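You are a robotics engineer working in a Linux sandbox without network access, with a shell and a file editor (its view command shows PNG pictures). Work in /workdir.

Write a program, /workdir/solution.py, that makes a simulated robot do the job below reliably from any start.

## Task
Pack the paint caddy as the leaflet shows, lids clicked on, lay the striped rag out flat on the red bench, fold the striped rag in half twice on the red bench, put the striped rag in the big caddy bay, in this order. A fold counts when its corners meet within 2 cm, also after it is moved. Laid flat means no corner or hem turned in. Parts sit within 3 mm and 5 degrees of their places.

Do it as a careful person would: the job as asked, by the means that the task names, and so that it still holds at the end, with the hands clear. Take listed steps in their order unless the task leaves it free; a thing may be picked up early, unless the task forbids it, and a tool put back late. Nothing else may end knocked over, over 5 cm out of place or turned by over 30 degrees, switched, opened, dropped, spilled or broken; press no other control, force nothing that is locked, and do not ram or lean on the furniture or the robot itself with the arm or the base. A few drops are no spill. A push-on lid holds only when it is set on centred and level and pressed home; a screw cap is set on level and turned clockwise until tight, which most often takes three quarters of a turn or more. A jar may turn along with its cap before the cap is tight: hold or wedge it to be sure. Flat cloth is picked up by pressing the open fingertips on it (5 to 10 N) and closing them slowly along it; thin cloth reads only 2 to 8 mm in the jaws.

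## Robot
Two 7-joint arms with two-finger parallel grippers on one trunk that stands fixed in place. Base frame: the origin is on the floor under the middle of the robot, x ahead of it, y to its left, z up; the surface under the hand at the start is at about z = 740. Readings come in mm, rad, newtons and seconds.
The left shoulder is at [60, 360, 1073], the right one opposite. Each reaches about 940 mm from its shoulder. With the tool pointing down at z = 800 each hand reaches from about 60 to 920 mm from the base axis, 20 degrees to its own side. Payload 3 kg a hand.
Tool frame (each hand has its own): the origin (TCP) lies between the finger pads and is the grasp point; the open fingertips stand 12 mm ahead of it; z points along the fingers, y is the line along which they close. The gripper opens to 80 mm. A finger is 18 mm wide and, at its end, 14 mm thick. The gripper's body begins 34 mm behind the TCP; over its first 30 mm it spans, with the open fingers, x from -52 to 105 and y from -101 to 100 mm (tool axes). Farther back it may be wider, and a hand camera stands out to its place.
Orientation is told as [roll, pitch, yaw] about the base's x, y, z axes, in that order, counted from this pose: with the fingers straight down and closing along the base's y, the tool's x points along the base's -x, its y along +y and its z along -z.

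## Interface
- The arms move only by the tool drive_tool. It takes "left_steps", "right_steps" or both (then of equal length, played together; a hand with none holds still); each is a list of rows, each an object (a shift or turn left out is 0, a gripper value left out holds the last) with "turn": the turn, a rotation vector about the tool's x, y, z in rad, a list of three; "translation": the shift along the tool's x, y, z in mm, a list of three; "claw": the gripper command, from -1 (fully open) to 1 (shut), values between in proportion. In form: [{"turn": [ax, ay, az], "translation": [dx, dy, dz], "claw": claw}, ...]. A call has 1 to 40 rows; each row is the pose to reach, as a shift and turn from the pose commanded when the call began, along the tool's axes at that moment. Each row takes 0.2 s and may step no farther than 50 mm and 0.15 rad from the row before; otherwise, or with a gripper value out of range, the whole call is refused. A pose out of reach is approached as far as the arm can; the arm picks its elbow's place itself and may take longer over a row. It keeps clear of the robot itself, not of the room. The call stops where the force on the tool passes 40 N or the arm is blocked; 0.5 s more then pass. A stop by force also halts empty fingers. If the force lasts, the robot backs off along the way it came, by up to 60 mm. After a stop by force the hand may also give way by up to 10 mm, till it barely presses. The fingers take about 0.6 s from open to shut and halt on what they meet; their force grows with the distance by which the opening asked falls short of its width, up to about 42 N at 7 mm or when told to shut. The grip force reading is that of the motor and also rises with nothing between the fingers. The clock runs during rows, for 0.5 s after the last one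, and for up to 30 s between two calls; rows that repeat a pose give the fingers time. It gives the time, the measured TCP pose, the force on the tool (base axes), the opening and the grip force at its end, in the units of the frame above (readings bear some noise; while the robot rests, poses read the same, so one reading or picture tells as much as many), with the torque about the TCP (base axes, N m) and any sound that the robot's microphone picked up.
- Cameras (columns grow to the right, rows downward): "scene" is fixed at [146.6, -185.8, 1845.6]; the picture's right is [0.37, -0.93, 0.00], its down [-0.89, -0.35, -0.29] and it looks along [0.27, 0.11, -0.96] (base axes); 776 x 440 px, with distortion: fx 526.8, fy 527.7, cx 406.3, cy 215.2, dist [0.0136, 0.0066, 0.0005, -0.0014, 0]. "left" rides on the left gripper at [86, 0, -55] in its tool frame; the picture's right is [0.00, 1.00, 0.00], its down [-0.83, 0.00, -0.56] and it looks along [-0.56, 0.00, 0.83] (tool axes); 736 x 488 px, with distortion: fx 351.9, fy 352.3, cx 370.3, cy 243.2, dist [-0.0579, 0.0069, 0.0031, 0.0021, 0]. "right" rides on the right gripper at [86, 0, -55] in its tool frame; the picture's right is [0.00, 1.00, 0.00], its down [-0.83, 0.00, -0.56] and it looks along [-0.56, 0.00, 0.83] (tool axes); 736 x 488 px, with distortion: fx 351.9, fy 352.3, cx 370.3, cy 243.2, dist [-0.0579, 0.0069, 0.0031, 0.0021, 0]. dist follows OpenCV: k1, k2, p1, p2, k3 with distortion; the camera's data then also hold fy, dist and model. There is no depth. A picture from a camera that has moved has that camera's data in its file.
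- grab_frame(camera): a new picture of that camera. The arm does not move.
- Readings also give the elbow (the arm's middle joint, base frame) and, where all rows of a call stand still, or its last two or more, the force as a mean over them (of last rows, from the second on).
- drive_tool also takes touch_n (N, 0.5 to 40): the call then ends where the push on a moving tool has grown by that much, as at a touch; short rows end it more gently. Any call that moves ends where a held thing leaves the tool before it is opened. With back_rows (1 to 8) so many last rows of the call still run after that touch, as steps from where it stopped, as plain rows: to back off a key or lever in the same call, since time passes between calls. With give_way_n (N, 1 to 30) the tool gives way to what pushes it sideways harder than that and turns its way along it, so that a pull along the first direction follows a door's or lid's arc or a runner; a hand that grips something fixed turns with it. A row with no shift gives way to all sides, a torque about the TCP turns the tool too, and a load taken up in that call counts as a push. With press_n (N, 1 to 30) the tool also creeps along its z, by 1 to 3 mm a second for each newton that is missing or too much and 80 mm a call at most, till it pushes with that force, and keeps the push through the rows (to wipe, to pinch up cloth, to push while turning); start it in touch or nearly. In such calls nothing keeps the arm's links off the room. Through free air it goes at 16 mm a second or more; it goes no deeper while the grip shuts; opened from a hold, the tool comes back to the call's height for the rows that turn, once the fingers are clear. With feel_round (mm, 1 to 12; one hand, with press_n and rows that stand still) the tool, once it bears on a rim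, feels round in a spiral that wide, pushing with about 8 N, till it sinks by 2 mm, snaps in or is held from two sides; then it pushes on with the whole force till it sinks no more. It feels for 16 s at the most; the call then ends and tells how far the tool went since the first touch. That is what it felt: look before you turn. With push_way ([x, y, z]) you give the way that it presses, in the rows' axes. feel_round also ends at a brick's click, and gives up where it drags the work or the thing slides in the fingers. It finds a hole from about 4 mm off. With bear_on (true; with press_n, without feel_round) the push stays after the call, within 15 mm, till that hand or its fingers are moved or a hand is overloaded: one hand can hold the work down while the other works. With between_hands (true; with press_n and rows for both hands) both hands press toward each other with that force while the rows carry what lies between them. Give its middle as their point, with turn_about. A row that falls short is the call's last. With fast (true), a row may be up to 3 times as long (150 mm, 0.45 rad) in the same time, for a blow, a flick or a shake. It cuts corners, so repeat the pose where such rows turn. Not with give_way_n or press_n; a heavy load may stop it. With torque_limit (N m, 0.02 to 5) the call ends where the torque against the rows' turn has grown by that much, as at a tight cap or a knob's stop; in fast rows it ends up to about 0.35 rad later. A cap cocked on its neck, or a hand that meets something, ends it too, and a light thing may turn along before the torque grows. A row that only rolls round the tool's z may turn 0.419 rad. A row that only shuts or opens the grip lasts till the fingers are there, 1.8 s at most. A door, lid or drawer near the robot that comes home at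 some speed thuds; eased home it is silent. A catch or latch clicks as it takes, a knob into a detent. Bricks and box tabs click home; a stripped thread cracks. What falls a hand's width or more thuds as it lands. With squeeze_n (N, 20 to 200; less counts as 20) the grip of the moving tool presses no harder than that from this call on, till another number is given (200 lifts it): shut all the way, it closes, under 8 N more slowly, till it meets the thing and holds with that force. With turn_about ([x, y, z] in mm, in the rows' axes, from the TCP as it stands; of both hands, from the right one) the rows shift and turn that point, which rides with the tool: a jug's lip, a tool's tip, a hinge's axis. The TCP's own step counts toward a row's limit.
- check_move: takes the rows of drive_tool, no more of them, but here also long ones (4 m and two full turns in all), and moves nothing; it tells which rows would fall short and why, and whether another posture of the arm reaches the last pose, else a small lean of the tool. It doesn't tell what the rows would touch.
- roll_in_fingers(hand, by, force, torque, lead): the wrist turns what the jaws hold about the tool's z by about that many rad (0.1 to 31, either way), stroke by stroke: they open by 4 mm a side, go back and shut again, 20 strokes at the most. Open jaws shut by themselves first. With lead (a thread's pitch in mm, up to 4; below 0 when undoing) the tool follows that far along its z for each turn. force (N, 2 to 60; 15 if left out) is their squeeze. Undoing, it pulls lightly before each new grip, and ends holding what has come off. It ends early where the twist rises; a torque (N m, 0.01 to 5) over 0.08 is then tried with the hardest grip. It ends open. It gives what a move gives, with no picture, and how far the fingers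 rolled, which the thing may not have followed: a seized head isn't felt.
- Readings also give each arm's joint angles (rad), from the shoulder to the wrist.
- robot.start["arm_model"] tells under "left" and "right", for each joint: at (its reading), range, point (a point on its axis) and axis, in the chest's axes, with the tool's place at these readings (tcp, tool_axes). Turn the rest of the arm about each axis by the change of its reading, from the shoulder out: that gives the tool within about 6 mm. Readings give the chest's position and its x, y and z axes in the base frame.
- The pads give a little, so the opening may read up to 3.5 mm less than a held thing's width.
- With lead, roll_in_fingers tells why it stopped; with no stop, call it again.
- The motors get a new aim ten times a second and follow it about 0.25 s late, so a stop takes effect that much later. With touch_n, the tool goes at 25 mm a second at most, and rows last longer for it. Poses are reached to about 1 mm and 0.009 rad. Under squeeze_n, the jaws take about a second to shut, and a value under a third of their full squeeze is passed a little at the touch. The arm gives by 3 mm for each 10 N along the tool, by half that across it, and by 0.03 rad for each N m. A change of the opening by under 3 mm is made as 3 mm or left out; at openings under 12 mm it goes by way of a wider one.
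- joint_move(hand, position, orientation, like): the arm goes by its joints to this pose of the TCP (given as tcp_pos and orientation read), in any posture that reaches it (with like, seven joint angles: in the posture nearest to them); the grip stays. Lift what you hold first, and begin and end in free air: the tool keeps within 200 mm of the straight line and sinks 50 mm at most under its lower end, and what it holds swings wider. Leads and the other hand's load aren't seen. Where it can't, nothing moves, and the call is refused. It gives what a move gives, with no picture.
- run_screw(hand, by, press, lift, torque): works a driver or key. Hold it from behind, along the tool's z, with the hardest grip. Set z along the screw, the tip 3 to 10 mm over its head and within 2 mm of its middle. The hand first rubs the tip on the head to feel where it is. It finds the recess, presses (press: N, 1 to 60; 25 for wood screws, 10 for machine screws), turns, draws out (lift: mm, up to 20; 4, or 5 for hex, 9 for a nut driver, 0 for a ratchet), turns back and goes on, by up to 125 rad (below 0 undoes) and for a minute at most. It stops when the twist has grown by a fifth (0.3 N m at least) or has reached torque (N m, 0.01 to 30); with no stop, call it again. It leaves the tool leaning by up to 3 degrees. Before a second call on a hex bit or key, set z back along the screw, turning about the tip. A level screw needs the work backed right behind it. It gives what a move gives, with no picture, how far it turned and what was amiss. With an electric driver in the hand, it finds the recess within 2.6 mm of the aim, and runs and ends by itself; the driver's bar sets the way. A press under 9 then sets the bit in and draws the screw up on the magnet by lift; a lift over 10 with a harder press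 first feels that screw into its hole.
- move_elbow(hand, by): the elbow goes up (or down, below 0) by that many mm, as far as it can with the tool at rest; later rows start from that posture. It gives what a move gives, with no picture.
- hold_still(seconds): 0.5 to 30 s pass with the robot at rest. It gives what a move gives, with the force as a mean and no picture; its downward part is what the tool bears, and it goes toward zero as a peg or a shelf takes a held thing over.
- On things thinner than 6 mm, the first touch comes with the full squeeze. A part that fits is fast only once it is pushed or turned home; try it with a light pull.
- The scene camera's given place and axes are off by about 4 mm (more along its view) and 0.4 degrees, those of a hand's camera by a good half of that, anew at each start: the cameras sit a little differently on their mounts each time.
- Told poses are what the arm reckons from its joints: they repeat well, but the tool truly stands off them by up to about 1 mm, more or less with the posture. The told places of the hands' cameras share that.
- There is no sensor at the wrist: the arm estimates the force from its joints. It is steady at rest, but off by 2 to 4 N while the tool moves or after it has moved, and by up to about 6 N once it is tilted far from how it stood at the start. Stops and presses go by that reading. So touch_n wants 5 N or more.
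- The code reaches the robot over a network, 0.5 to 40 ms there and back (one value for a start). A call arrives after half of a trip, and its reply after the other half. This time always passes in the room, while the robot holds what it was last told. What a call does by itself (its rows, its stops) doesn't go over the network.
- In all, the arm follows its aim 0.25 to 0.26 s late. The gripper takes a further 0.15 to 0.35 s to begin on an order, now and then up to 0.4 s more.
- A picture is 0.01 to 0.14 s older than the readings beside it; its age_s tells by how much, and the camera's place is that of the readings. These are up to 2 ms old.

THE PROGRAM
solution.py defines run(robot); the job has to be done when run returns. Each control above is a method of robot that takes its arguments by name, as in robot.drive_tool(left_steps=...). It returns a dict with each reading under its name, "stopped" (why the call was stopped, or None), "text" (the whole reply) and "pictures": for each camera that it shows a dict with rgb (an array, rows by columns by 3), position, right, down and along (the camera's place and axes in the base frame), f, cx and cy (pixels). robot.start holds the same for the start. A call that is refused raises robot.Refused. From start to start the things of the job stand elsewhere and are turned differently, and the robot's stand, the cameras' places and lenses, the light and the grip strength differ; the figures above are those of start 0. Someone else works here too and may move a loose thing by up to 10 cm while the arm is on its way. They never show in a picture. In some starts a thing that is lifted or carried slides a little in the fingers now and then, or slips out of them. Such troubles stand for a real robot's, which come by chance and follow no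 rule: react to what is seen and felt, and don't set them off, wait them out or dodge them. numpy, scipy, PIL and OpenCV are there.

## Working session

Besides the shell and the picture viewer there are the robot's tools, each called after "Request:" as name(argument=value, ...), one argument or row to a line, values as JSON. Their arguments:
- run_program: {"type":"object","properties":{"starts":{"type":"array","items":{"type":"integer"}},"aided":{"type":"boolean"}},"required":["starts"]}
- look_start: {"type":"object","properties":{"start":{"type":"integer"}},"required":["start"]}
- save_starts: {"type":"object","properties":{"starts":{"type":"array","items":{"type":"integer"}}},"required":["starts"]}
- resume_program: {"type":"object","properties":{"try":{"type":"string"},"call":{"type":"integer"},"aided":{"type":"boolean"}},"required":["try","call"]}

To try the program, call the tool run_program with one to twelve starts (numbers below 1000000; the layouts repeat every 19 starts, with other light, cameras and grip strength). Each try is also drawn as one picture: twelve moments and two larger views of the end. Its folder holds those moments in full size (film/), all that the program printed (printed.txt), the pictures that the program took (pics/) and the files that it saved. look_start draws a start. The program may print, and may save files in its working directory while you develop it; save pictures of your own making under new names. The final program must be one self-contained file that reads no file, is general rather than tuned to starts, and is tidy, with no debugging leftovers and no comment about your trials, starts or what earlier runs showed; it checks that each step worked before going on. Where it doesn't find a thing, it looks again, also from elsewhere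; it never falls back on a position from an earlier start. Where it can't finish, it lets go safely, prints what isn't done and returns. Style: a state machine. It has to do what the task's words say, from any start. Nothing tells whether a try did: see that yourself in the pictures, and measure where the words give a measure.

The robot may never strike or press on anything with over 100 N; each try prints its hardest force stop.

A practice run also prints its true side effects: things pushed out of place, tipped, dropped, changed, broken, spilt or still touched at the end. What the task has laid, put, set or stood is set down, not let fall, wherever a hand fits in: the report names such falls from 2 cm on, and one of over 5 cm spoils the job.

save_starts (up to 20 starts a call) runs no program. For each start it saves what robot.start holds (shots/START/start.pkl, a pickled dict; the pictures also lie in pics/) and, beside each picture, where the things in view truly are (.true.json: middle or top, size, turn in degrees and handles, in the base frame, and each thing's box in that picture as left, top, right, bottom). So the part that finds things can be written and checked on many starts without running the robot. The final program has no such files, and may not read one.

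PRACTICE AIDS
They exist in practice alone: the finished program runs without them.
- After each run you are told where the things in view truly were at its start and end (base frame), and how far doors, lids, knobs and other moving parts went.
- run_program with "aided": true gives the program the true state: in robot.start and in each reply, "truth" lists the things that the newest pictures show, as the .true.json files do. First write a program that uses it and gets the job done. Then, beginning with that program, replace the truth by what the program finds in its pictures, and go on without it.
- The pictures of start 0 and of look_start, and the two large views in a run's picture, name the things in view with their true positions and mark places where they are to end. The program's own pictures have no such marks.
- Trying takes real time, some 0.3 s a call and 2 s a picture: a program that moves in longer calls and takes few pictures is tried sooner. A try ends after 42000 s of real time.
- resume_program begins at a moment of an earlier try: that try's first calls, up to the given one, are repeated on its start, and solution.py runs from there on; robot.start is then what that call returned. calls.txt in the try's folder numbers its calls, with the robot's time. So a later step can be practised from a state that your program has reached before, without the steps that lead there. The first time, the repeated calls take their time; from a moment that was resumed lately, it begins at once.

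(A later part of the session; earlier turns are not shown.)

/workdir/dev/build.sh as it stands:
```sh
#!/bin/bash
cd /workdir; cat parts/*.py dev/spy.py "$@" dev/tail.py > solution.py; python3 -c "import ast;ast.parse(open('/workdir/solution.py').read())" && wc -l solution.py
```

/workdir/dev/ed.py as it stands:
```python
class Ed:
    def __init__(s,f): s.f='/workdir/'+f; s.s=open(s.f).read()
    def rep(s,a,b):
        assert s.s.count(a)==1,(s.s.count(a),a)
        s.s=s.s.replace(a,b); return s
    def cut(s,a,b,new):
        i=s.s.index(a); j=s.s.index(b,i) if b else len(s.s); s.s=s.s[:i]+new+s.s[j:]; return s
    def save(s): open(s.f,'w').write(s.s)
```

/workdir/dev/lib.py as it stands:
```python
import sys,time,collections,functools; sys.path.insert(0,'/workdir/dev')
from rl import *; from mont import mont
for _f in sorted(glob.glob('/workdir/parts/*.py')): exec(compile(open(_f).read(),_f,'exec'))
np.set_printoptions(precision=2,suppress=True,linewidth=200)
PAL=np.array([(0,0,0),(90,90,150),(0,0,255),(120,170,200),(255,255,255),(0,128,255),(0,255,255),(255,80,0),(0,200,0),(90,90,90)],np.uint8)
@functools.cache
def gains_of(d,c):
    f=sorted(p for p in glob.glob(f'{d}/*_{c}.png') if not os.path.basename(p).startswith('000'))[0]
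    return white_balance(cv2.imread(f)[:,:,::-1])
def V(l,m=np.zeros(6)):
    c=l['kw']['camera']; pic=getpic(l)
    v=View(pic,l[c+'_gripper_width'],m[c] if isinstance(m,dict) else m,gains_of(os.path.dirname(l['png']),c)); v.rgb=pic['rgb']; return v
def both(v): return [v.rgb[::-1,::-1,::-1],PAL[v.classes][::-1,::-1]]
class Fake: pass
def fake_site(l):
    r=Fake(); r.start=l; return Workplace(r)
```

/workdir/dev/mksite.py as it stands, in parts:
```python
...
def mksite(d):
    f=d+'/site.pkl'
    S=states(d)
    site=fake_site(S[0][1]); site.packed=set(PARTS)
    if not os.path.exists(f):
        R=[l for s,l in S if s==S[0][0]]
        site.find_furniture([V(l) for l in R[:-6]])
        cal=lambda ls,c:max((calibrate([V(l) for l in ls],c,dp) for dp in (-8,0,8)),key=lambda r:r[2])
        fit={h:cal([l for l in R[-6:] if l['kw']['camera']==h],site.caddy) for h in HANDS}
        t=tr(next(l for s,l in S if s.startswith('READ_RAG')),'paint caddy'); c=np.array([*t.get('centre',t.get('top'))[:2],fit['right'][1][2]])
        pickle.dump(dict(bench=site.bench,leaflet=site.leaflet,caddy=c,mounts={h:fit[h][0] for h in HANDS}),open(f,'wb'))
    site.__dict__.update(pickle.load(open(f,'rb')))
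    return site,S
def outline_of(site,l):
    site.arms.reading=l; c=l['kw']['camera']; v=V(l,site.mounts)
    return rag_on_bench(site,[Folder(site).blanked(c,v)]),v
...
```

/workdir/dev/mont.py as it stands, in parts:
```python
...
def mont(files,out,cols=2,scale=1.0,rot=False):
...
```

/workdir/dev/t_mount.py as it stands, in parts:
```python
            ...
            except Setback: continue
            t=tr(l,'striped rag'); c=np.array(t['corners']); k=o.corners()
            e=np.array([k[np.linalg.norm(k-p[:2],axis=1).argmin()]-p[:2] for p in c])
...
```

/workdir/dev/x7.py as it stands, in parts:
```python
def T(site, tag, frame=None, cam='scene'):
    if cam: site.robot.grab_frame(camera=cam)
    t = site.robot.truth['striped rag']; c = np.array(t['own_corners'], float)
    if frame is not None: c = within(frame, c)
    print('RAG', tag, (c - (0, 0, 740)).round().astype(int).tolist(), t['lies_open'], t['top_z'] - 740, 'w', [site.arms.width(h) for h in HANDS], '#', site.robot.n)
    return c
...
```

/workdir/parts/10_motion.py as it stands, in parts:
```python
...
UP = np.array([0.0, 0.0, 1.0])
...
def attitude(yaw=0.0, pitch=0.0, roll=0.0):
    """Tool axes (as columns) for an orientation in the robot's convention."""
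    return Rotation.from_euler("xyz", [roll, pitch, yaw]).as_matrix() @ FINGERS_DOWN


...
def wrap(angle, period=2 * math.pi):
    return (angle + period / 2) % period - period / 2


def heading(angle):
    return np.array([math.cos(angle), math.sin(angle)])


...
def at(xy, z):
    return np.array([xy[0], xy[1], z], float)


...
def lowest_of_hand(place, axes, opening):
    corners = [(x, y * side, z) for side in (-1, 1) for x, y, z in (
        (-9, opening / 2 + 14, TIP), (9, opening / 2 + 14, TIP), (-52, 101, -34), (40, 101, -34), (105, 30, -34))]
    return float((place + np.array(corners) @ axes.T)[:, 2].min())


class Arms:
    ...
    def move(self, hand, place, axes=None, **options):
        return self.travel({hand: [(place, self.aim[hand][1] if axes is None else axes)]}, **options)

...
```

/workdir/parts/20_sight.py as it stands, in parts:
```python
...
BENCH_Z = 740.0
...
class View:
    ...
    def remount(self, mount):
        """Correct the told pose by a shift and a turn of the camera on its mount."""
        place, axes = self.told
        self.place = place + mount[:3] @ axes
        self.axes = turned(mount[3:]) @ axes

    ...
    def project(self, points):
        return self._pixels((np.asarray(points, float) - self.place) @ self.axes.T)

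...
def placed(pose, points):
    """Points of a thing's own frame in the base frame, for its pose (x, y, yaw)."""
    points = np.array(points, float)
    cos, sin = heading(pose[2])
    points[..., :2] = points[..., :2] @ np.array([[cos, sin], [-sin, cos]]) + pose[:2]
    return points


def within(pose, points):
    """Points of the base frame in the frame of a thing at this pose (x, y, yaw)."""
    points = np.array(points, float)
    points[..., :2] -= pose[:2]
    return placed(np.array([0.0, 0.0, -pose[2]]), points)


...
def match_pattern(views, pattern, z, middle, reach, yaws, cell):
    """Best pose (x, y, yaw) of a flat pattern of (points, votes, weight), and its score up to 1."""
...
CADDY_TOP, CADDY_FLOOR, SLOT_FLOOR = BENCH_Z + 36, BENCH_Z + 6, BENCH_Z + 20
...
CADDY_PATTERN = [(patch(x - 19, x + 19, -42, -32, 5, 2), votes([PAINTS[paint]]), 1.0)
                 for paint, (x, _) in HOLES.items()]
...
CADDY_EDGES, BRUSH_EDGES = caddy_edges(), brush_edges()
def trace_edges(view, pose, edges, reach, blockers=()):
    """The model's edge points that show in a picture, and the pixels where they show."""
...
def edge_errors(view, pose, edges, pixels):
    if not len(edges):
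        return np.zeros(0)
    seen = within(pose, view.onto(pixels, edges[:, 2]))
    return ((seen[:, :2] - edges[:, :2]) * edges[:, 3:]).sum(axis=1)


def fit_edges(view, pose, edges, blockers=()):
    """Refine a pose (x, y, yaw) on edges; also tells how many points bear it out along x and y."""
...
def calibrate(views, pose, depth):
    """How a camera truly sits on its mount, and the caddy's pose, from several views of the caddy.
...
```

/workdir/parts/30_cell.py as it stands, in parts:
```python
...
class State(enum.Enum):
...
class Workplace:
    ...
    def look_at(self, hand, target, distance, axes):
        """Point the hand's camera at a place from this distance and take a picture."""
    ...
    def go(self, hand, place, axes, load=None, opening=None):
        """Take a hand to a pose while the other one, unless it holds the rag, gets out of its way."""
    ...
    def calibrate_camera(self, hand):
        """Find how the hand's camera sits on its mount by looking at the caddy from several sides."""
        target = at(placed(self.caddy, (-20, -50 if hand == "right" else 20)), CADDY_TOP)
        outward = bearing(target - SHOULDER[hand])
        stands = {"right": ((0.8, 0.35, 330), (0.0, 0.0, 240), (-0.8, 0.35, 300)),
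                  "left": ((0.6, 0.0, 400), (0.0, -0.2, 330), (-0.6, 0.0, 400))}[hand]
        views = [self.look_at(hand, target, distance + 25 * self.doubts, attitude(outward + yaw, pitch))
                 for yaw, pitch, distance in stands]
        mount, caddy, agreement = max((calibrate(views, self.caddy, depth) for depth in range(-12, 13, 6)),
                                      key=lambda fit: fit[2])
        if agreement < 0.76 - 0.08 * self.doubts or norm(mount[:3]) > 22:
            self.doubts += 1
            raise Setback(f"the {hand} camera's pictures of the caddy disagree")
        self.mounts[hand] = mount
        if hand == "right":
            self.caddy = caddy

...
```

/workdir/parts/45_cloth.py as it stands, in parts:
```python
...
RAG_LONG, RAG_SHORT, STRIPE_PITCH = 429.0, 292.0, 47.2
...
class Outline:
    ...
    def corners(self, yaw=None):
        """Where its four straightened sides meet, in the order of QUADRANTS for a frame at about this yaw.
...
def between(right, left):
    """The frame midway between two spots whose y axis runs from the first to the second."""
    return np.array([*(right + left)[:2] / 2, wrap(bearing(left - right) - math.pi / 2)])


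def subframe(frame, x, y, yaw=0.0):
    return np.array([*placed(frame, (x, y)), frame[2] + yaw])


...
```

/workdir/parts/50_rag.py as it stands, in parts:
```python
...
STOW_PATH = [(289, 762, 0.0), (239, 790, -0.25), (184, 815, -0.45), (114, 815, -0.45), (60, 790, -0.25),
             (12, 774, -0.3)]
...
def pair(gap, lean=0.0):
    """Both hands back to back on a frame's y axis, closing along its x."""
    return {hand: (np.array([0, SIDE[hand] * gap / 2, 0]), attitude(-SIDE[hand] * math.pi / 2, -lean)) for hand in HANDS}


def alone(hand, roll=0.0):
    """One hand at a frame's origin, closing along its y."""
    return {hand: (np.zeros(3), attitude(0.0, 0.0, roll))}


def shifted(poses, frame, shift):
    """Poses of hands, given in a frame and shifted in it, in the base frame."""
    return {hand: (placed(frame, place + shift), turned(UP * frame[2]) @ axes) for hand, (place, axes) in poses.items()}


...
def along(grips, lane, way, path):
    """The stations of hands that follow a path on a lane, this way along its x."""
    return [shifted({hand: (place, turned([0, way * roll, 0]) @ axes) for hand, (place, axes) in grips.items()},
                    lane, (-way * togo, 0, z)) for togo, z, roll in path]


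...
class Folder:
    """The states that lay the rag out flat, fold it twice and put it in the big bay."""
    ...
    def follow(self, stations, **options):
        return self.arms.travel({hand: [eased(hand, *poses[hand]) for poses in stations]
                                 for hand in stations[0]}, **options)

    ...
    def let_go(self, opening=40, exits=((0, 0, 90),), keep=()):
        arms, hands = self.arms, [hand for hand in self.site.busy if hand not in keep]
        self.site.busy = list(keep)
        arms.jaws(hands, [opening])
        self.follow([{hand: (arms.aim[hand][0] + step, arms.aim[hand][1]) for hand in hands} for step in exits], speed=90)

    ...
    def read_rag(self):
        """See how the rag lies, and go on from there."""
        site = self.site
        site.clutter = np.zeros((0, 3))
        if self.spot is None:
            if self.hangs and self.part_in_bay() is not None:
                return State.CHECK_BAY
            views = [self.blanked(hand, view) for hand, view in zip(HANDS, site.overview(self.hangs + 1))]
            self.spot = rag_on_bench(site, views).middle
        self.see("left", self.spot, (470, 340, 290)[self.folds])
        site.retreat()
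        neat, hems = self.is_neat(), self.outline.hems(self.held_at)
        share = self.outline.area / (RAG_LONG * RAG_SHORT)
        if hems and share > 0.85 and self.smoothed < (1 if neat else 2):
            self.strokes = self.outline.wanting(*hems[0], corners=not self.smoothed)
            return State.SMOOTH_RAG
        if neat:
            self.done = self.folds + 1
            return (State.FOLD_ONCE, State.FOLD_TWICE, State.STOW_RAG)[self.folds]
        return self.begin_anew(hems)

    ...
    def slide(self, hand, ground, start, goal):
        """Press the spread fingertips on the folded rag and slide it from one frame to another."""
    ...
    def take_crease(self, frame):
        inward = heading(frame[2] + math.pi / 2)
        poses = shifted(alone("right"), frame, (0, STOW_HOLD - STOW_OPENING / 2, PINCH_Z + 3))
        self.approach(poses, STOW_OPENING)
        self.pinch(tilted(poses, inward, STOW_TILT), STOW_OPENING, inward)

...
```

```bash
cd /workdir/dev && grep -n "^CADDY_EDGES" -B22 -A62 ../parts/20_sight.py | sed -n 1,110p | cut -c1-150; cat > /tmp/v.py <<'EOF'
import sys; sys.path.insert(0,'/workdir/dev')
from mksite import *
ims=[]
for s in (76,84,82):
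    d=f'/workdir/runs/032_start{s}'; site,S=mksite(d)
    first=next(l['n'] for st,l in S if not st.startswith(('SURVEY','RECOVER')))
    for l in [l for st,l in S if l['n']<first][-3:]:
        v=V(l,site.mounts); im=v.rgb[:,:,::-1].copy()
        for p in v.project(placed(site.caddy,CADDY_EDGES[:,:3])): cv2.circle(im,tuple(p.round().astype(int)),1,(0,255,0),-1)
        ims.append(im[::-1,::-1])
mont(ims,'/workdir/view/o.png',3,0.8)
EOF
python3 /tmp/v.py
```

```text
264-    corners = [(x0, y0), (x1, y0), (x1, y1), (x0, y1)]
265-    return [row for k in range(4) for row in edge_line(corners[k - 1], corners[k], z, gap)]
266-
267-
268-def caddy_edges():
269-    rows = edge_box(-142, 142, -167, 167, CADDY_TOP, 9) + edge_box(-136, 136, -23, 161, CADDY_TOP, 12)
270-    rows += edge_box(-136, 136, -161, -115, CADDY_TOP, 12)
271-    for x, y in HOLES.values():
272-        rows += edge_box(x - 22, x + 22, -44.5, -29.5, CADDY_TOP, 5)
273-        rows += [(*((x, y) + 27.2 * heading(a)), CADDY_TOP, *heading(a)) for a in np.arange(24) * math.pi / 12]
274-    return np.array(rows)
275-
276-
277-def brush_edges():
278-    """Edges of the brush, their heights counted from its middle."""
279-    rows = edge_line((25, -15), (25, 15), 6.5, 2.5) + edge_line((58, -15), (58, 15), 8.0, 2.5)
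280-    for side in (np.array([1, 1]), np.array([1, -1])):
281-        for start, end in zip(BRUSH_SIDE, BRUSH_SIDE[1:]):
282-            rows += edge_line(start * side, end * side, 5.0, 6)
283-    return np.array(rows)
284-
285-
286:CADDY_EDGES, BRUSH_EDGES = caddy_edges(), brush_edges()
287-
288-
289-def trace_edges(view, pose, edges, reach, blockers=()):
290-    """The model's edge points that show in a picture, and the pixels where they show."""
291-    normals = placed(np.array([0, 0, pose[2]]), np.column_stack([edges[:, 3:], np.zeros(len(edges))]))
292-    points, usable = view.edges_near(placed(pose, edges[:, :3]), normals, reach)
293-    for thing in blockers:
294-        usable &= ~thing.covers(view.place, points - view.place, 4.0)
295-    return edges[usable], view.project(points[usable])
296-
297-
298-def edge_errors(view, pose, edges, pixels):
299-    if not len(edges):
300-        return np.zeros(0)
301-    seen = within(pose, view.onto(pixels, edges[:, 2]))
302-    return ((seen[:, :2] - edges[:, :2]) * edges[:, 3:]).sum(axis=1)
303-
304-
305-def fit_edges(view, pose, edges, blockers=()):
306-    """Refine a pose (x, y, yaw) on edges; also tells how many points bear it out along x and y."""
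307-    start = pose
308-    for reach in (3.5, 2.5):
309-        found, pixels = trace_edges(view, pose, edges, reach, blockers)
310-        pose = least_squares(
311-            lambda p: np.concatenate([edge_errors(view, p, found, pixels), (p - start) * (0.1, 0.1, 10)]),
312-            pose, loss="soft_l1" if reach > 3 else "cauchy", f_scale=0.4, x_scale=(1, 1, 0.01)).x
313-    agreeing = found[abs(edge_errors(view, pose, found, pixels)) < 0.8]
314-    return pose, (agreeing[:, 3:] ** 2).sum(axis=0), len(agreeing) / max(len(found), 1)
315-
316-
317-def calibrate(views, pose, depth):
318-    """How a camera truly sits on its mount, and the caddy's pose, from several views of the caddy.
319-
320-    The search begins with the camera shifted by a depth along its view.
321-    """
322-    def errors(values):
323-        parts = [values[3:6] / 4, values[6:] / 0.01]
324-        for view, (found, pixels) in zip(views, traces):
325-            view.remount(values[3:])
326-            parts.append(edge_errors(view, values[:3], found, pixels))
327-        return np.concatenate(parts)
328-
329-    values = np.array([*pose, 0, 0, depth, 0, 0, 0])
330-    for view in views:
331-        view.remount(values[3:])
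332-    yaws = pose[2] + np.radians(np.arange(-2, 2.1, 0.5))
333-    guesses = [match_pattern([view], CADDY_PATTERN, CADDY_TOP, pose, 14, yaws, 1.0)[0] for view in views]
334-    guesses = [fit_edges(view, guess, CADDY_EDGES)[0] for view, guess in zip(views, guesses)]
335-    for reach, loss in ((3.5, "soft_l1"), (3.5, "soft_l1"), (3.0, "cauchy"), (2.5, "cauchy")):
336-        traces = [trace_edges(view, guess, CADDY_EDGES, reach) for view, guess in zip(views, guesses)]
337-        values = least_squares(errors, values, loss=loss, f_scale=0.4,
338-                               x_scale=(1, 1, 0.01, 1, 1, 1, 0.005, 0.005, 0.005)).x
339-        left = errors(values)[6:]
340-        guesses = [values[:3]] * len(views)
341-    return values[3:], values[:3], float(np.mean(abs(left) < 0.8)) if len(left) > 200 else 0.0
342-
343-
344-# ---------------------------------------------------------------- pots and lids
345-
346-SIZES = {"pot": (26.0, 62.0), "lid": (29.0, 15.0)}
347-POT_BAND = (-19.0, 16.5)
348-GLARED = {GREEN: [WHITE], BLUE: [WHITE], YELLOW: [WHITE, WOOD], ORANGE: [WHITE, UNKNOWN]}
```

View /workdir/view/o.png

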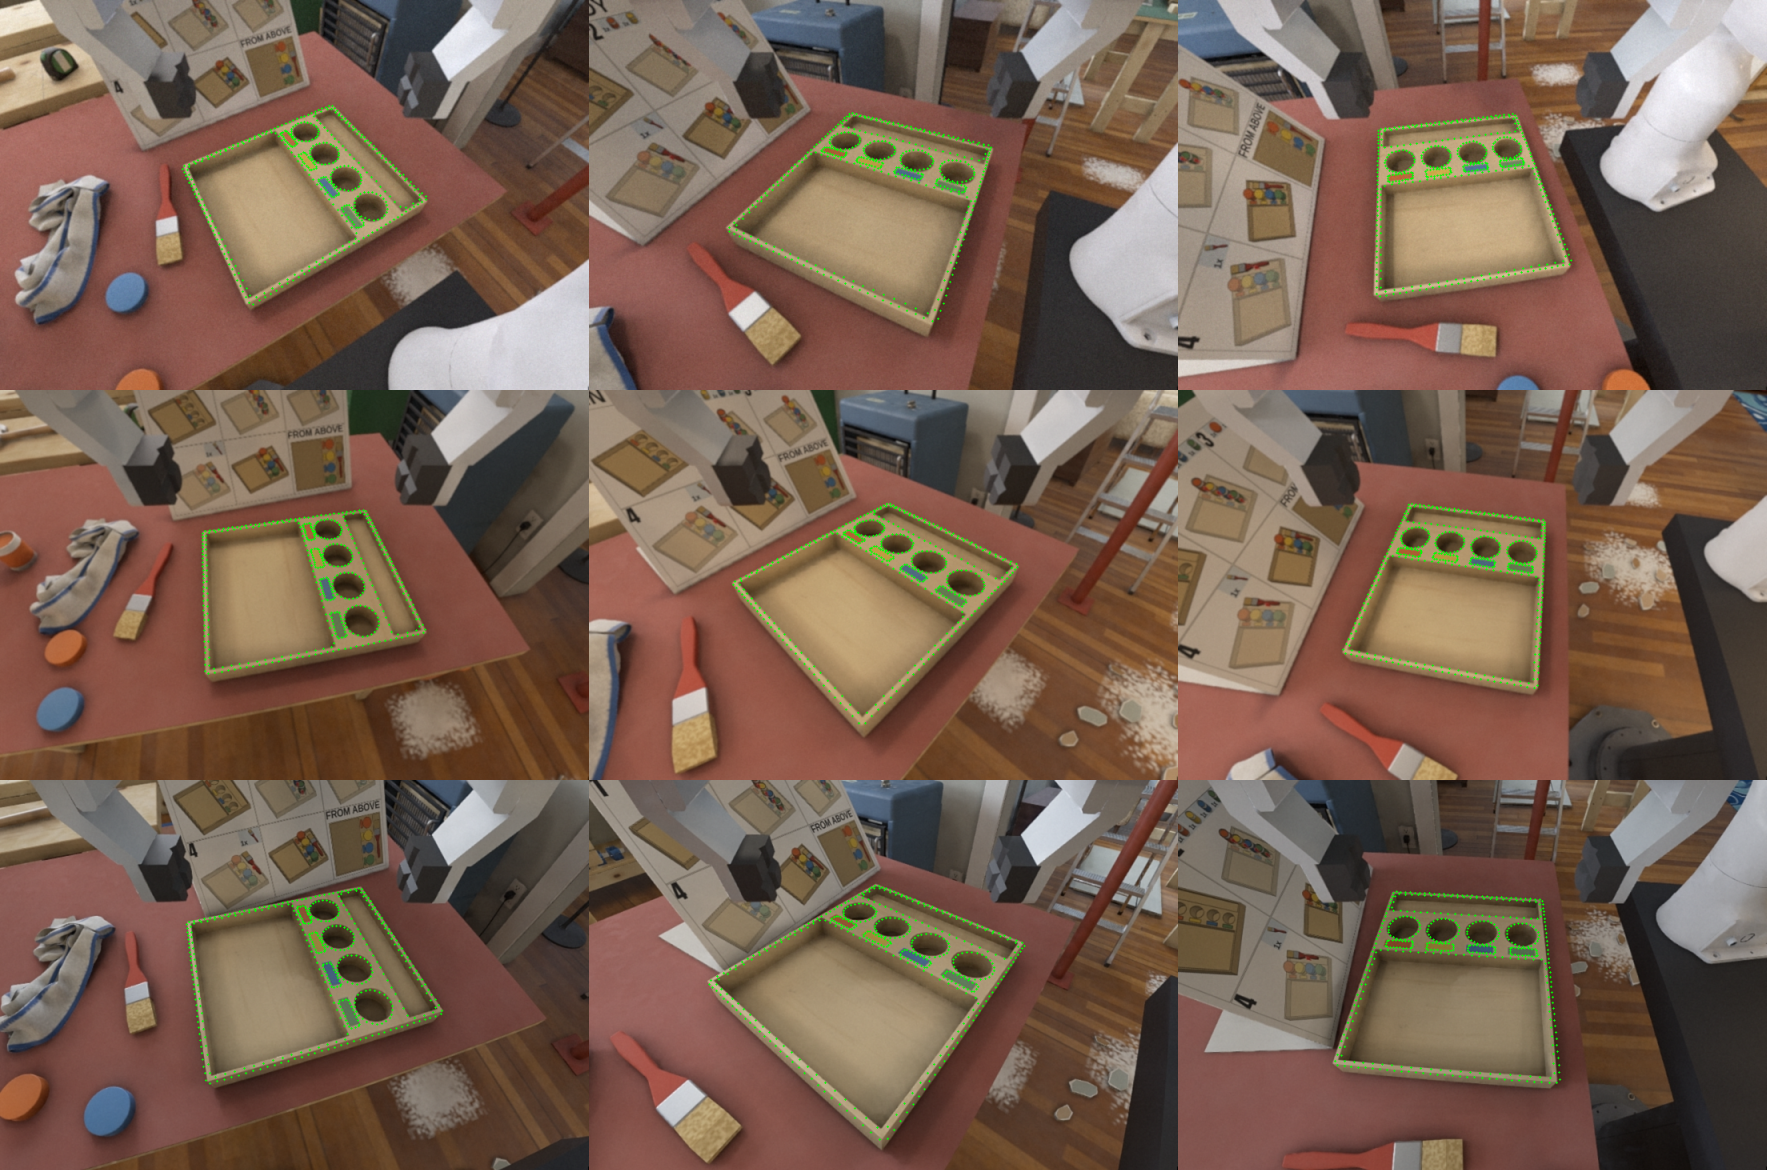

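```bash
cd /workdir/dev && cat > /tmp/c.py <<'EOF'
import sys; sys.path.insert(0,'/workdir/dev')
from mksite import *
def cal2(views,pose,E,own):
    def errors(values):
        parts=[(values[:3]-pose)*(3,3,900),values[3:6]/2.5,values[6:]/0.005]
        for view,(found,pixels) in zip(views,traces):
            view.remount(values[3:]); parts.append(edge_errors(view,values[:3],found,pixels))
        return np.concatenate(parts)
    values=np.array([*pose,0,0,0,0,0,0])
    for v in views: v.remount(values[3:])
    guesses=[pose]*3
    if own:
        yaws=pose[2]+np.radians(np.arange(-1,1.1,0.5))
        guesses=[fit_edges(v,match_pattern([v],CADDY_PATTERN,CADDY_TOP,pose,10,yaws,1.0)[0],E)[0] for v in views]
    for reach,loss in ((4.5,"soft_l1"),(3.5,"soft_l1"),(3.0,"cauchy"),(2.5,"cauchy")):
        traces=[trace_edges(v,g,E,reach) for v,g in zip(views,guesses)]
        values=least_squares(errors,values,loss=loss,f_scale=0.4,x_scale=(1,1,0.01,1,1,1,0.005,0.005,0.005)).x
        left=errors(values)[9:]; guesses=[values[:3]]*3
    return values[3:],values[:3],float(np.mean(abs(left)<0.8)),len(left)
for s in sys.argv[1:]:
    d=f'/workdir/runs/032_start{s}'; site,S=mksite(d)
    first=next(l['n'] for st,l in S if not st.startswith(('SURVEY','RECOVER')))
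    sv=[l for st,l in S if l['n']<first]
    t=tr(sv[-1],'paint caddy'); pose=np.array([*t.get('centre',t.get('top'))[:2],site.caddy[2]])
    pose=calibrate([V(l) for l in sv[4:7]],pose,0)[1]
    views=[V(l) for l in sv[7:10]]
    P=[l for (p,_),(st,l) in zip(S,S[1:]) if st.startswith('READ_RAG') and p.startswith('FOLD_ONCE')][-1]
    for name,r in (('old',max((calibrate(views,pose,dp) for dp in (-6,0,6)),key=lambda r:r[2])),('fix',cal2(views,pose,CADDY_EDGES,0)),('own',cal2(views,pose,CADDY_EDGES,1))):
        site.mounts['left']=r[0]; o,v=outline_of(site,P); t=tr(P,'striped rag')
        print(s,name,r[0][:3],r[0][3:]*1e3,(r[1]-pose)*(1,1,1e3),round(r[2],2),r[3:], 'mid',(o.middle-t['centre'][:2]).round(1),'area',round(o.area**.5,1))
EOF
(python3 /tmp/c.py 76 77 80 82 > /tmp/a.txt 2>&1 &  python3 /tmp/c.py 84 87 90 93 > /tmp/b.txt 2>&1; wait); cat /tmp/a.txt /tmp/b.txt; sed -n 8,21p ../runs/032_start76/printed.txt | cut -c1-130
```

```text
76 old [ 3.43 -1.83 -4.63] [ 2.21 -0.28 -2.07] [-0.54  2.62 -3.61] 0.64 () mid [-2.1 -1.5] area 252.4
76 fix [ 3.35 -1.66 -4.65] [ 1.84 -0.56 -1.14] [-0.51  2.61 -2.7 ] 0.64 (1270,) mid [-2.1 -1.5] area 252.5
76 own [ 3.49 -1.71 -4.67] [ 2.07 -0.25 -1.69] [-0.49  2.58 -3.37] 0.64 (1273,) mid [-2.1 -1.4] area 252.5
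77 old [ 0.15  0.93 -0.49] [-2.71  2.04 -5.68] [-0.57  0.27 -7.47] 0.77 () mid [-2.  -3.2] area 254.4
77 fix [ 0.    0.87 -0.52] [-2.47  1.66 -4.85] [-0.54  0.27 -6.5 ] 0.77 (1295,) mid [-2.  -3.2] area 254.4
77 own [ 0.05  0.89 -0.53] [-2.64  1.85 -5.1 ] [-0.6   0.29 -6.77] 0.77 (1297,) mid [-2.  -3.2] area 254.4
80 old [-1.15 -0.23  3.36] [-0.8   3.07  2.52] [-0.72  0.33 -4.82] 0.84 () mid [ 0.3 -2.8] area 253.3
80 fix [-1.26 -0.27  3.36] [-0.67  2.9   2.71] [-0.74  0.3  -4.5 ] 0.84 (1292,) mid [ 0.3 -2.9] area 253.3
80 own [-1.14 -0.18  3.34] [-0.93  3.18  2.55] [-0.74  0.31 -4.85] 0.84 (1294,) mid [ 0.3 -2.9] area 253.3
82 old [ 2.97  4.   -2.35] [-1.69  3.69 -0.44] [  3.87   0.52 -11.53] 0.72 () mid [ 4.9 -0.3] area 255.0
82 fix [ 3.09  4.11 -2.37] [-1.92  3.85 -0.18] [  3.91   0.55 -11.29] 0.71 (1314,) mid [ 4.9 -0.3] area 255.0
82 own [ 3.12  4.   -2.35] [-1.63  3.94 -0.78] [  3.92   0.56 -11.73] 0.71 (1311,) mid [ 4.9 -0.2] area 255.0
84 old [-0.9   1.11  1.4 ] [ 0.16 -0.15  1.1 ] [-1.49  1.52  4.86] 0.62 () mid [ 1.4 -2. ] area 252.2
84 fix [-1.07  1.19  1.36] [-0.04 -0.51  2.09] [-1.5   1.5   5.94] 0.62 (1245,) mid [ 1.2 -2.1] area 252.4
84 own [-0.83  1.13  1.36] [-0.01  0.16  0.32] [-1.58  1.49  3.91] 0.62 (1247,) mid [ 1.2 -2. ] area 252.4
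87 old [ 4.18  0.09 -3.02] [ 0.43  0.49 -4.76] [ 0.19 -0.09  1.7 ] 0.74 () mid [ 0.2 -1.1] area 256.5
87 fix [ 4.52 -0.11 -2.96] [ 0.74  1.42 -6.2 ] [ 0.1  -0.09  0.02] 0.75 (1305,) mid [ 0.1 -1. ] area 256.4
87 own [ 4.4  -0.16 -2.96] [ 0.91  1.15 -5.99] [ 0.1  -0.08  0.17] 0.76 (1302,) mid [ 0.1 -1.1] area 256.4
90 old [1.39 0.32 2.27] [ 0.23  6.87 -4.09] [ 1.55  1.28 -6.83] 0.82 () mid [ 1.7 -2.3] area 254.3
90 fix [1.14 0.26 2.28] [ 0.38  6.21 -3.09] [ 1.55  1.29 -5.36] 0.83 (1307,) mid [ 1.7 -2.4] area 254.3
90 own [1.32 0.25 2.25] [ 0.3   6.61 -3.76] [ 1.53  1.33 -6.37] 0.83 (1311,) mid [ 1.7 -2.3] area 254.3
93 old [2.35 2.92 5.39] [-3.51 -5.15  2.83] [ 2.93 -1.39  0.21] 0.66 () mid [ 1.1 -3.1] area 254.5
93 fix [ 9.96 -0.84  3.54] [  0.22  21.92 -20.71] [ -1.4    0.58 -31.79] 0.58 (1097,) mid [-1.4 -3.9] area 255.6
93 own [2.33 2.75 5.42] [-3.12 -5.19  2.55] [ 2.93 -1.39  0.1 ] 0.67 (1262,) mid [ 1.1 -3. ] area 254.5
  #7 t=11.5 r=19.1 L11 [399.7, 680.4, 999.7] o[-0.002, 0.002, 0.497] F[1.1, -2.7, -0.6] w80.1 R11 [381.3, -413.8, 1014.8] o[0.002,
  #8 pic right
  #9 t=13.7 r=5.9 R8 [394.9, -402.4, 919.2] o[0.002, -0.002, -0.127] F[-1.2, 0.2, -1.2] w80.1  
  #10 pic right
  #11 t=15.9 r=6.4 R8 [389.3, -392.6, 985.9] o[-0.002, 0.346, -0.928] F[0.4, 3.7, -3.2] w80.1  
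  #12 pic right
  #13 t=22.5 r=19.0 L22 [274.5, -261.4, 1050.9] o[0.003, 0.002, -0.515] F[-0.6, 0.6, -0.2] w80.1 R22 [559.8, -681.0, 1069.4] o[0.4
  #14 pic left
  #15 t=24.5 r=6.1 L7 [333.6, -203.5, 969.6] o[0.002, -0.197, -1.117] F[-0.9, -1.6, -0.7] w80.1 R7 [560.3, -623.0, 1069.8] o[0.447
  #16 pic left
  #17 t=26.5 r=5.8 L7 [415.6, -191.9, 1051.3] o[-0.005, 0.001, -1.721] F[-0.8, -1.0, -2.3] w80.1  
  #18 pic left
Setback in SURVEY: the left camera's pictures of the caddy disagree
== RECOVER None 111
```

```bash
cd /workdir/dev && python3 - <<'EOF'
from ed import Ed
Ed('parts/30_cell.py').rep("if agreement < 0.76 - 0.08 * self.doubts or",'if agreement < (0.76 if hand == "right" else 0.58) - 0.08 * self.doubts or').save()
EOF
cat > v033.py <<'EOF'

CAP = 4300
_ne3 = Folder.is_neat
def closeups(f, hand, z):
    c = f.corners[0] if False else np.array(f.site.robot.truth['striped rag']['own_corners'])[:, :2].mean(axis=0)
    for pitch, roll in ((0.6, 0.0), (0.3, 0.25)):
        f.site.look_at(hand, at(c, z), 200, attitude(0.0, pitch, roll))
    print('RAG closeup #', f.site.robot.n)
def _neat3(self):
    r = _ne3(self)
    if self.folds == 2:
        c = np.array(self.site.robot.truth['striped rag']['own_corners'], float)
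        return np.ptp(c, axis=0).max() < 45
    return r
Folder.is_neat = _neat3
_fp = fold_path
def variant(robot):
    global STOW_HOLD, STOW_OPENING, STOW_TILT, fold_path
    k = [0, 1, 2, 3, 5, 7, 9, 10, 12, 14, 16, 18]
    k = k.index(robot.layout) if robot.layout in k else 0
    STOW_HOLD, STOW_OPENING, STOW_TILT = ((30., 44., .09), (18., 32., .11), (48., 60., .07))[k % 3]
    STOW_PATH[-1] = (STOW_HOLD - 18, 774, -0.3)
    STOW_PATH[-2] = (STOW_HOLD + 30, 790, -0.25)
    if k % 2:
        fold_path = lambda half: _fp(half) if half > 180 else _fp(half)[:3] + [(60, BENCH_Z + 60, 0.4), (23, BENCH_Z + 52, 0.7)]
    print('RAG variant', robot.layout, 'hold', STOW_HOLD, 'high', k % 2)
_tr = Folder.turn_rag
def _turn(self):
    if not getattr(self, 'mocked', 0):
        if not getattr(self, 'seen', 0): self.seen = 1; closeups(self, 'left', 745)
        goal = subframe(self.site.caddy, 0, STOW_PATH[0][0] + 90 + 75, -math.pi / 2)
        self.slide("left", BENCH_Z, subframe(between(*self.corners[1:3]), -RAG_SHORT / 4 - 3, 0), goal)
        self.spot, self.yaw = goal[:2], goal[2]
        return State.READ_RAG
    return _tr(self)
Folder.turn_rag = _turn
_st = Folder.stow_rag
def _stow(self):
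    site, arms = self.site, self.arms
    fr = subframe(site.caddy, 0, 0, -math.pi / 2)
    frame = subframe(between(self.corners[1], self.corners[2]), 0, 0, math.pi / 2)
    if abs(wrap(frame[2] - site.caddy[2])) > 0.15 or abs(within(site.caddy, frame[:2])[0]) > 25:
        return State.TURN_RAG
    T(site, 'staged', fr, None)
    if not getattr(self, 'mocked', 0):
        self.mocked = 1
        site.go('right', at(frame, 900), attitude())
        self.take_crease(frame); T(site, 'mockpinch', fr, None)
        x, y, _ = within(site.caddy, arms.aim['right'][0])
        path = [(0, 762, 0), (15, 790, -.25), (35, 815, -.45), (55, 790, -.25), (75, 774, -.3)]
        self.follow([shifted(alone("right", r), site.caddy, (x, y - d, z)) for d, z, r in path[:3]], speed=70)
        T(site, 'mockup', fr, 'right')
        self.follow([shifted(alone("right", r), site.caddy, (x, y - d, z)) for d, z, r in path[3:]], speed=70)
        T(site, 'mockdown', fr, 'right')
        onward = at(heading(site.caddy[2] - math.pi / 2), 0)
        arms.move("right", arms.aim["right"][0] + 4 * onward - 9 * UP)
        self.let_go(20, [3 * onward + 15 * UP, 10 * onward + 50 * UP])
        T(site, 'mockgone', fr, 'right')
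        self.spot = placed(site.caddy, (x, y - 75 + 73 - STOW_HOLD))
        return State.READ_RAG
    r = _st(self)
    T(site, 'bay', fr, 'right'); closeups(self, 'right', 750)
    return r
Folder.stow_rag = _stow
EOF
cd /workdir; python3 - <<'EOF'
import sys; sys.path.insert(0,'dev')
from lib import *
for lean in (0.05,.15,.2,.27,.35):
  for st in ((21,778,.5),(23,792,.7)):
    print(lean,st,[round(lowest_of_hand(*p,40)-740) for p in along(pair(165,lean),np.zeros(3),-1,[st])[0].values()],end=' ')
  print()
EOF
cd dev; (SP=1 K="((1,-1),)" python3 t_dry.py 0 > /tmp/a.txt 2>&1 & SP=1 K="((1,-1),)" python3 t_dry.py 13 > /tmp/b.txt 2>&1; wait); cat /tmp/a.txt /tmp/b.txt | cut -c1-220; cd ..; dev/build.sh dev/e6.py dev/x7.py dev/v033.py
```

```text
0.05 (21, 778, 0.5) [11, 11] 0.05 (23, 792, 0.7) [11, 11] 
0.15 (21, 778, 0.5) [10, 10] 0.15 (23, 792, 0.7) [8, 8] 
0.2 (21, 778, 0.5) [10, 10] 0.2 (23, 792, 0.7) [6, 6] 
0.27 (21, 778, 0.5) [9, 9] 0.27 (23, 792, 0.7) [4, 4] 
0.35 (21, 778, 0.5) [6, 6] 0.35 (23, 792, 0.7) [1, 1] 
Traceback (most recent call last):
  File "/workdir/dev/t_dry.py", line 79, in <module>
    for s in map(int,sys.argv[1:] or range(19)): dry(s,'V' in os.environ)
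                                                 ~~~^^^^^^^^^^^^^^^^^^^^^
  File "/workdir/dev/t_dry.py", line 74, in dry
    b.state=st.name; n+=1; st=getattr(f,st.name.lower())()
                              ~~~~~~~~~~~~~~~~~~~~~~~~~~^^
  File "/workdir/parts/50_rag.py", line 278, in read_rag
    site.retreat()
    ~~~~~~~~~~~~^^
  File "/workdir/parts/30_cell.py", line 280, in retreat
    arms.unwind(hand, *PARKING[hand])
    ~~~~~~~~~~~^^^^^^^^^^^^^^^^^^^^^^
  File "/workdir/parts/10_motion.py", line 173, in unwind
    self.reading = self.robot.joint_move(hand=hand, position=place.tolist(), like=[float(q) for q in like],
                   ^^^^^^^^^^^^^^^^^^^^^
AttributeError: 'Bot' object has no attribute 'joint_move'
Traceback (most recent call last):
  File "/workdir/dev/t_dry.py", line 79, in <module>
    for s in map(int,sys.argv[1:] or range(19)): dry(s,'V' in os.environ)
                                                 ~~~^^^^^^^^^^^^^^^^^^^^^
  File "/workdir/dev/t_dry.py", line 74, in dry
    b.state=st.name; n+=1; st=getattr(f,st.name.lower())()
                              ~~~~~~~~~~~~~~~~~~~~~~~~~~^^
  File "/workdir/parts/50_rag.py", line 278, in read_rag
    site.retreat()
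    ~~~~~~~~~~~~^^
  File "/workdir/parts/30_cell.py", line 280, in retreat
    arms.unwind(hand, *PARKING[hand])
    ~~~~~~~~~~~^^^^^^^^^^^^^^^^^^^^^^
  File "/workdir/parts/10_motion.py", line 173, in unwind
    self.reading = self.robot.joint_move(hand=hand, position=place.tolist(), like=[float(q) for q in like],
                   ^^^^^^^^^^^^^^^^^^^^^
AttributeError: 'Bot' object has no attribute 'joint_move'
2623 solution.py
```

```bash
cd /workdir/dev; sed -i "s/=\[0\]\*7/=[0,0,0,0,0,1,0]/" t_dry.py; sed -i 's/(23, BENCH_Z + 52, 0.7)/(23, BENCH_Z + 53, 0.68)/' v033.py; (SP=1 K="((1,-1),)" python3 t_dry.py 0 > /tmp/a.txt 2>&1 & SP=1 K="((1,-1),)" python3 t_dry.py 13 > /tmp/b.txt 2>&1; wait); cat /tmp/a.txt /tmp/b.txt | cut -c1-220; cd ..; dev/build.sh dev/e6.py dev/x7.py dev/v033.py
```

```text
1 0 [570. -75.] 16 215 [[45,595,-6,-1,0,0]] 
1 13 [720.  75.] 16 220 [[-105,495,-6,-1,61,0]] 
2623 solution.py
```

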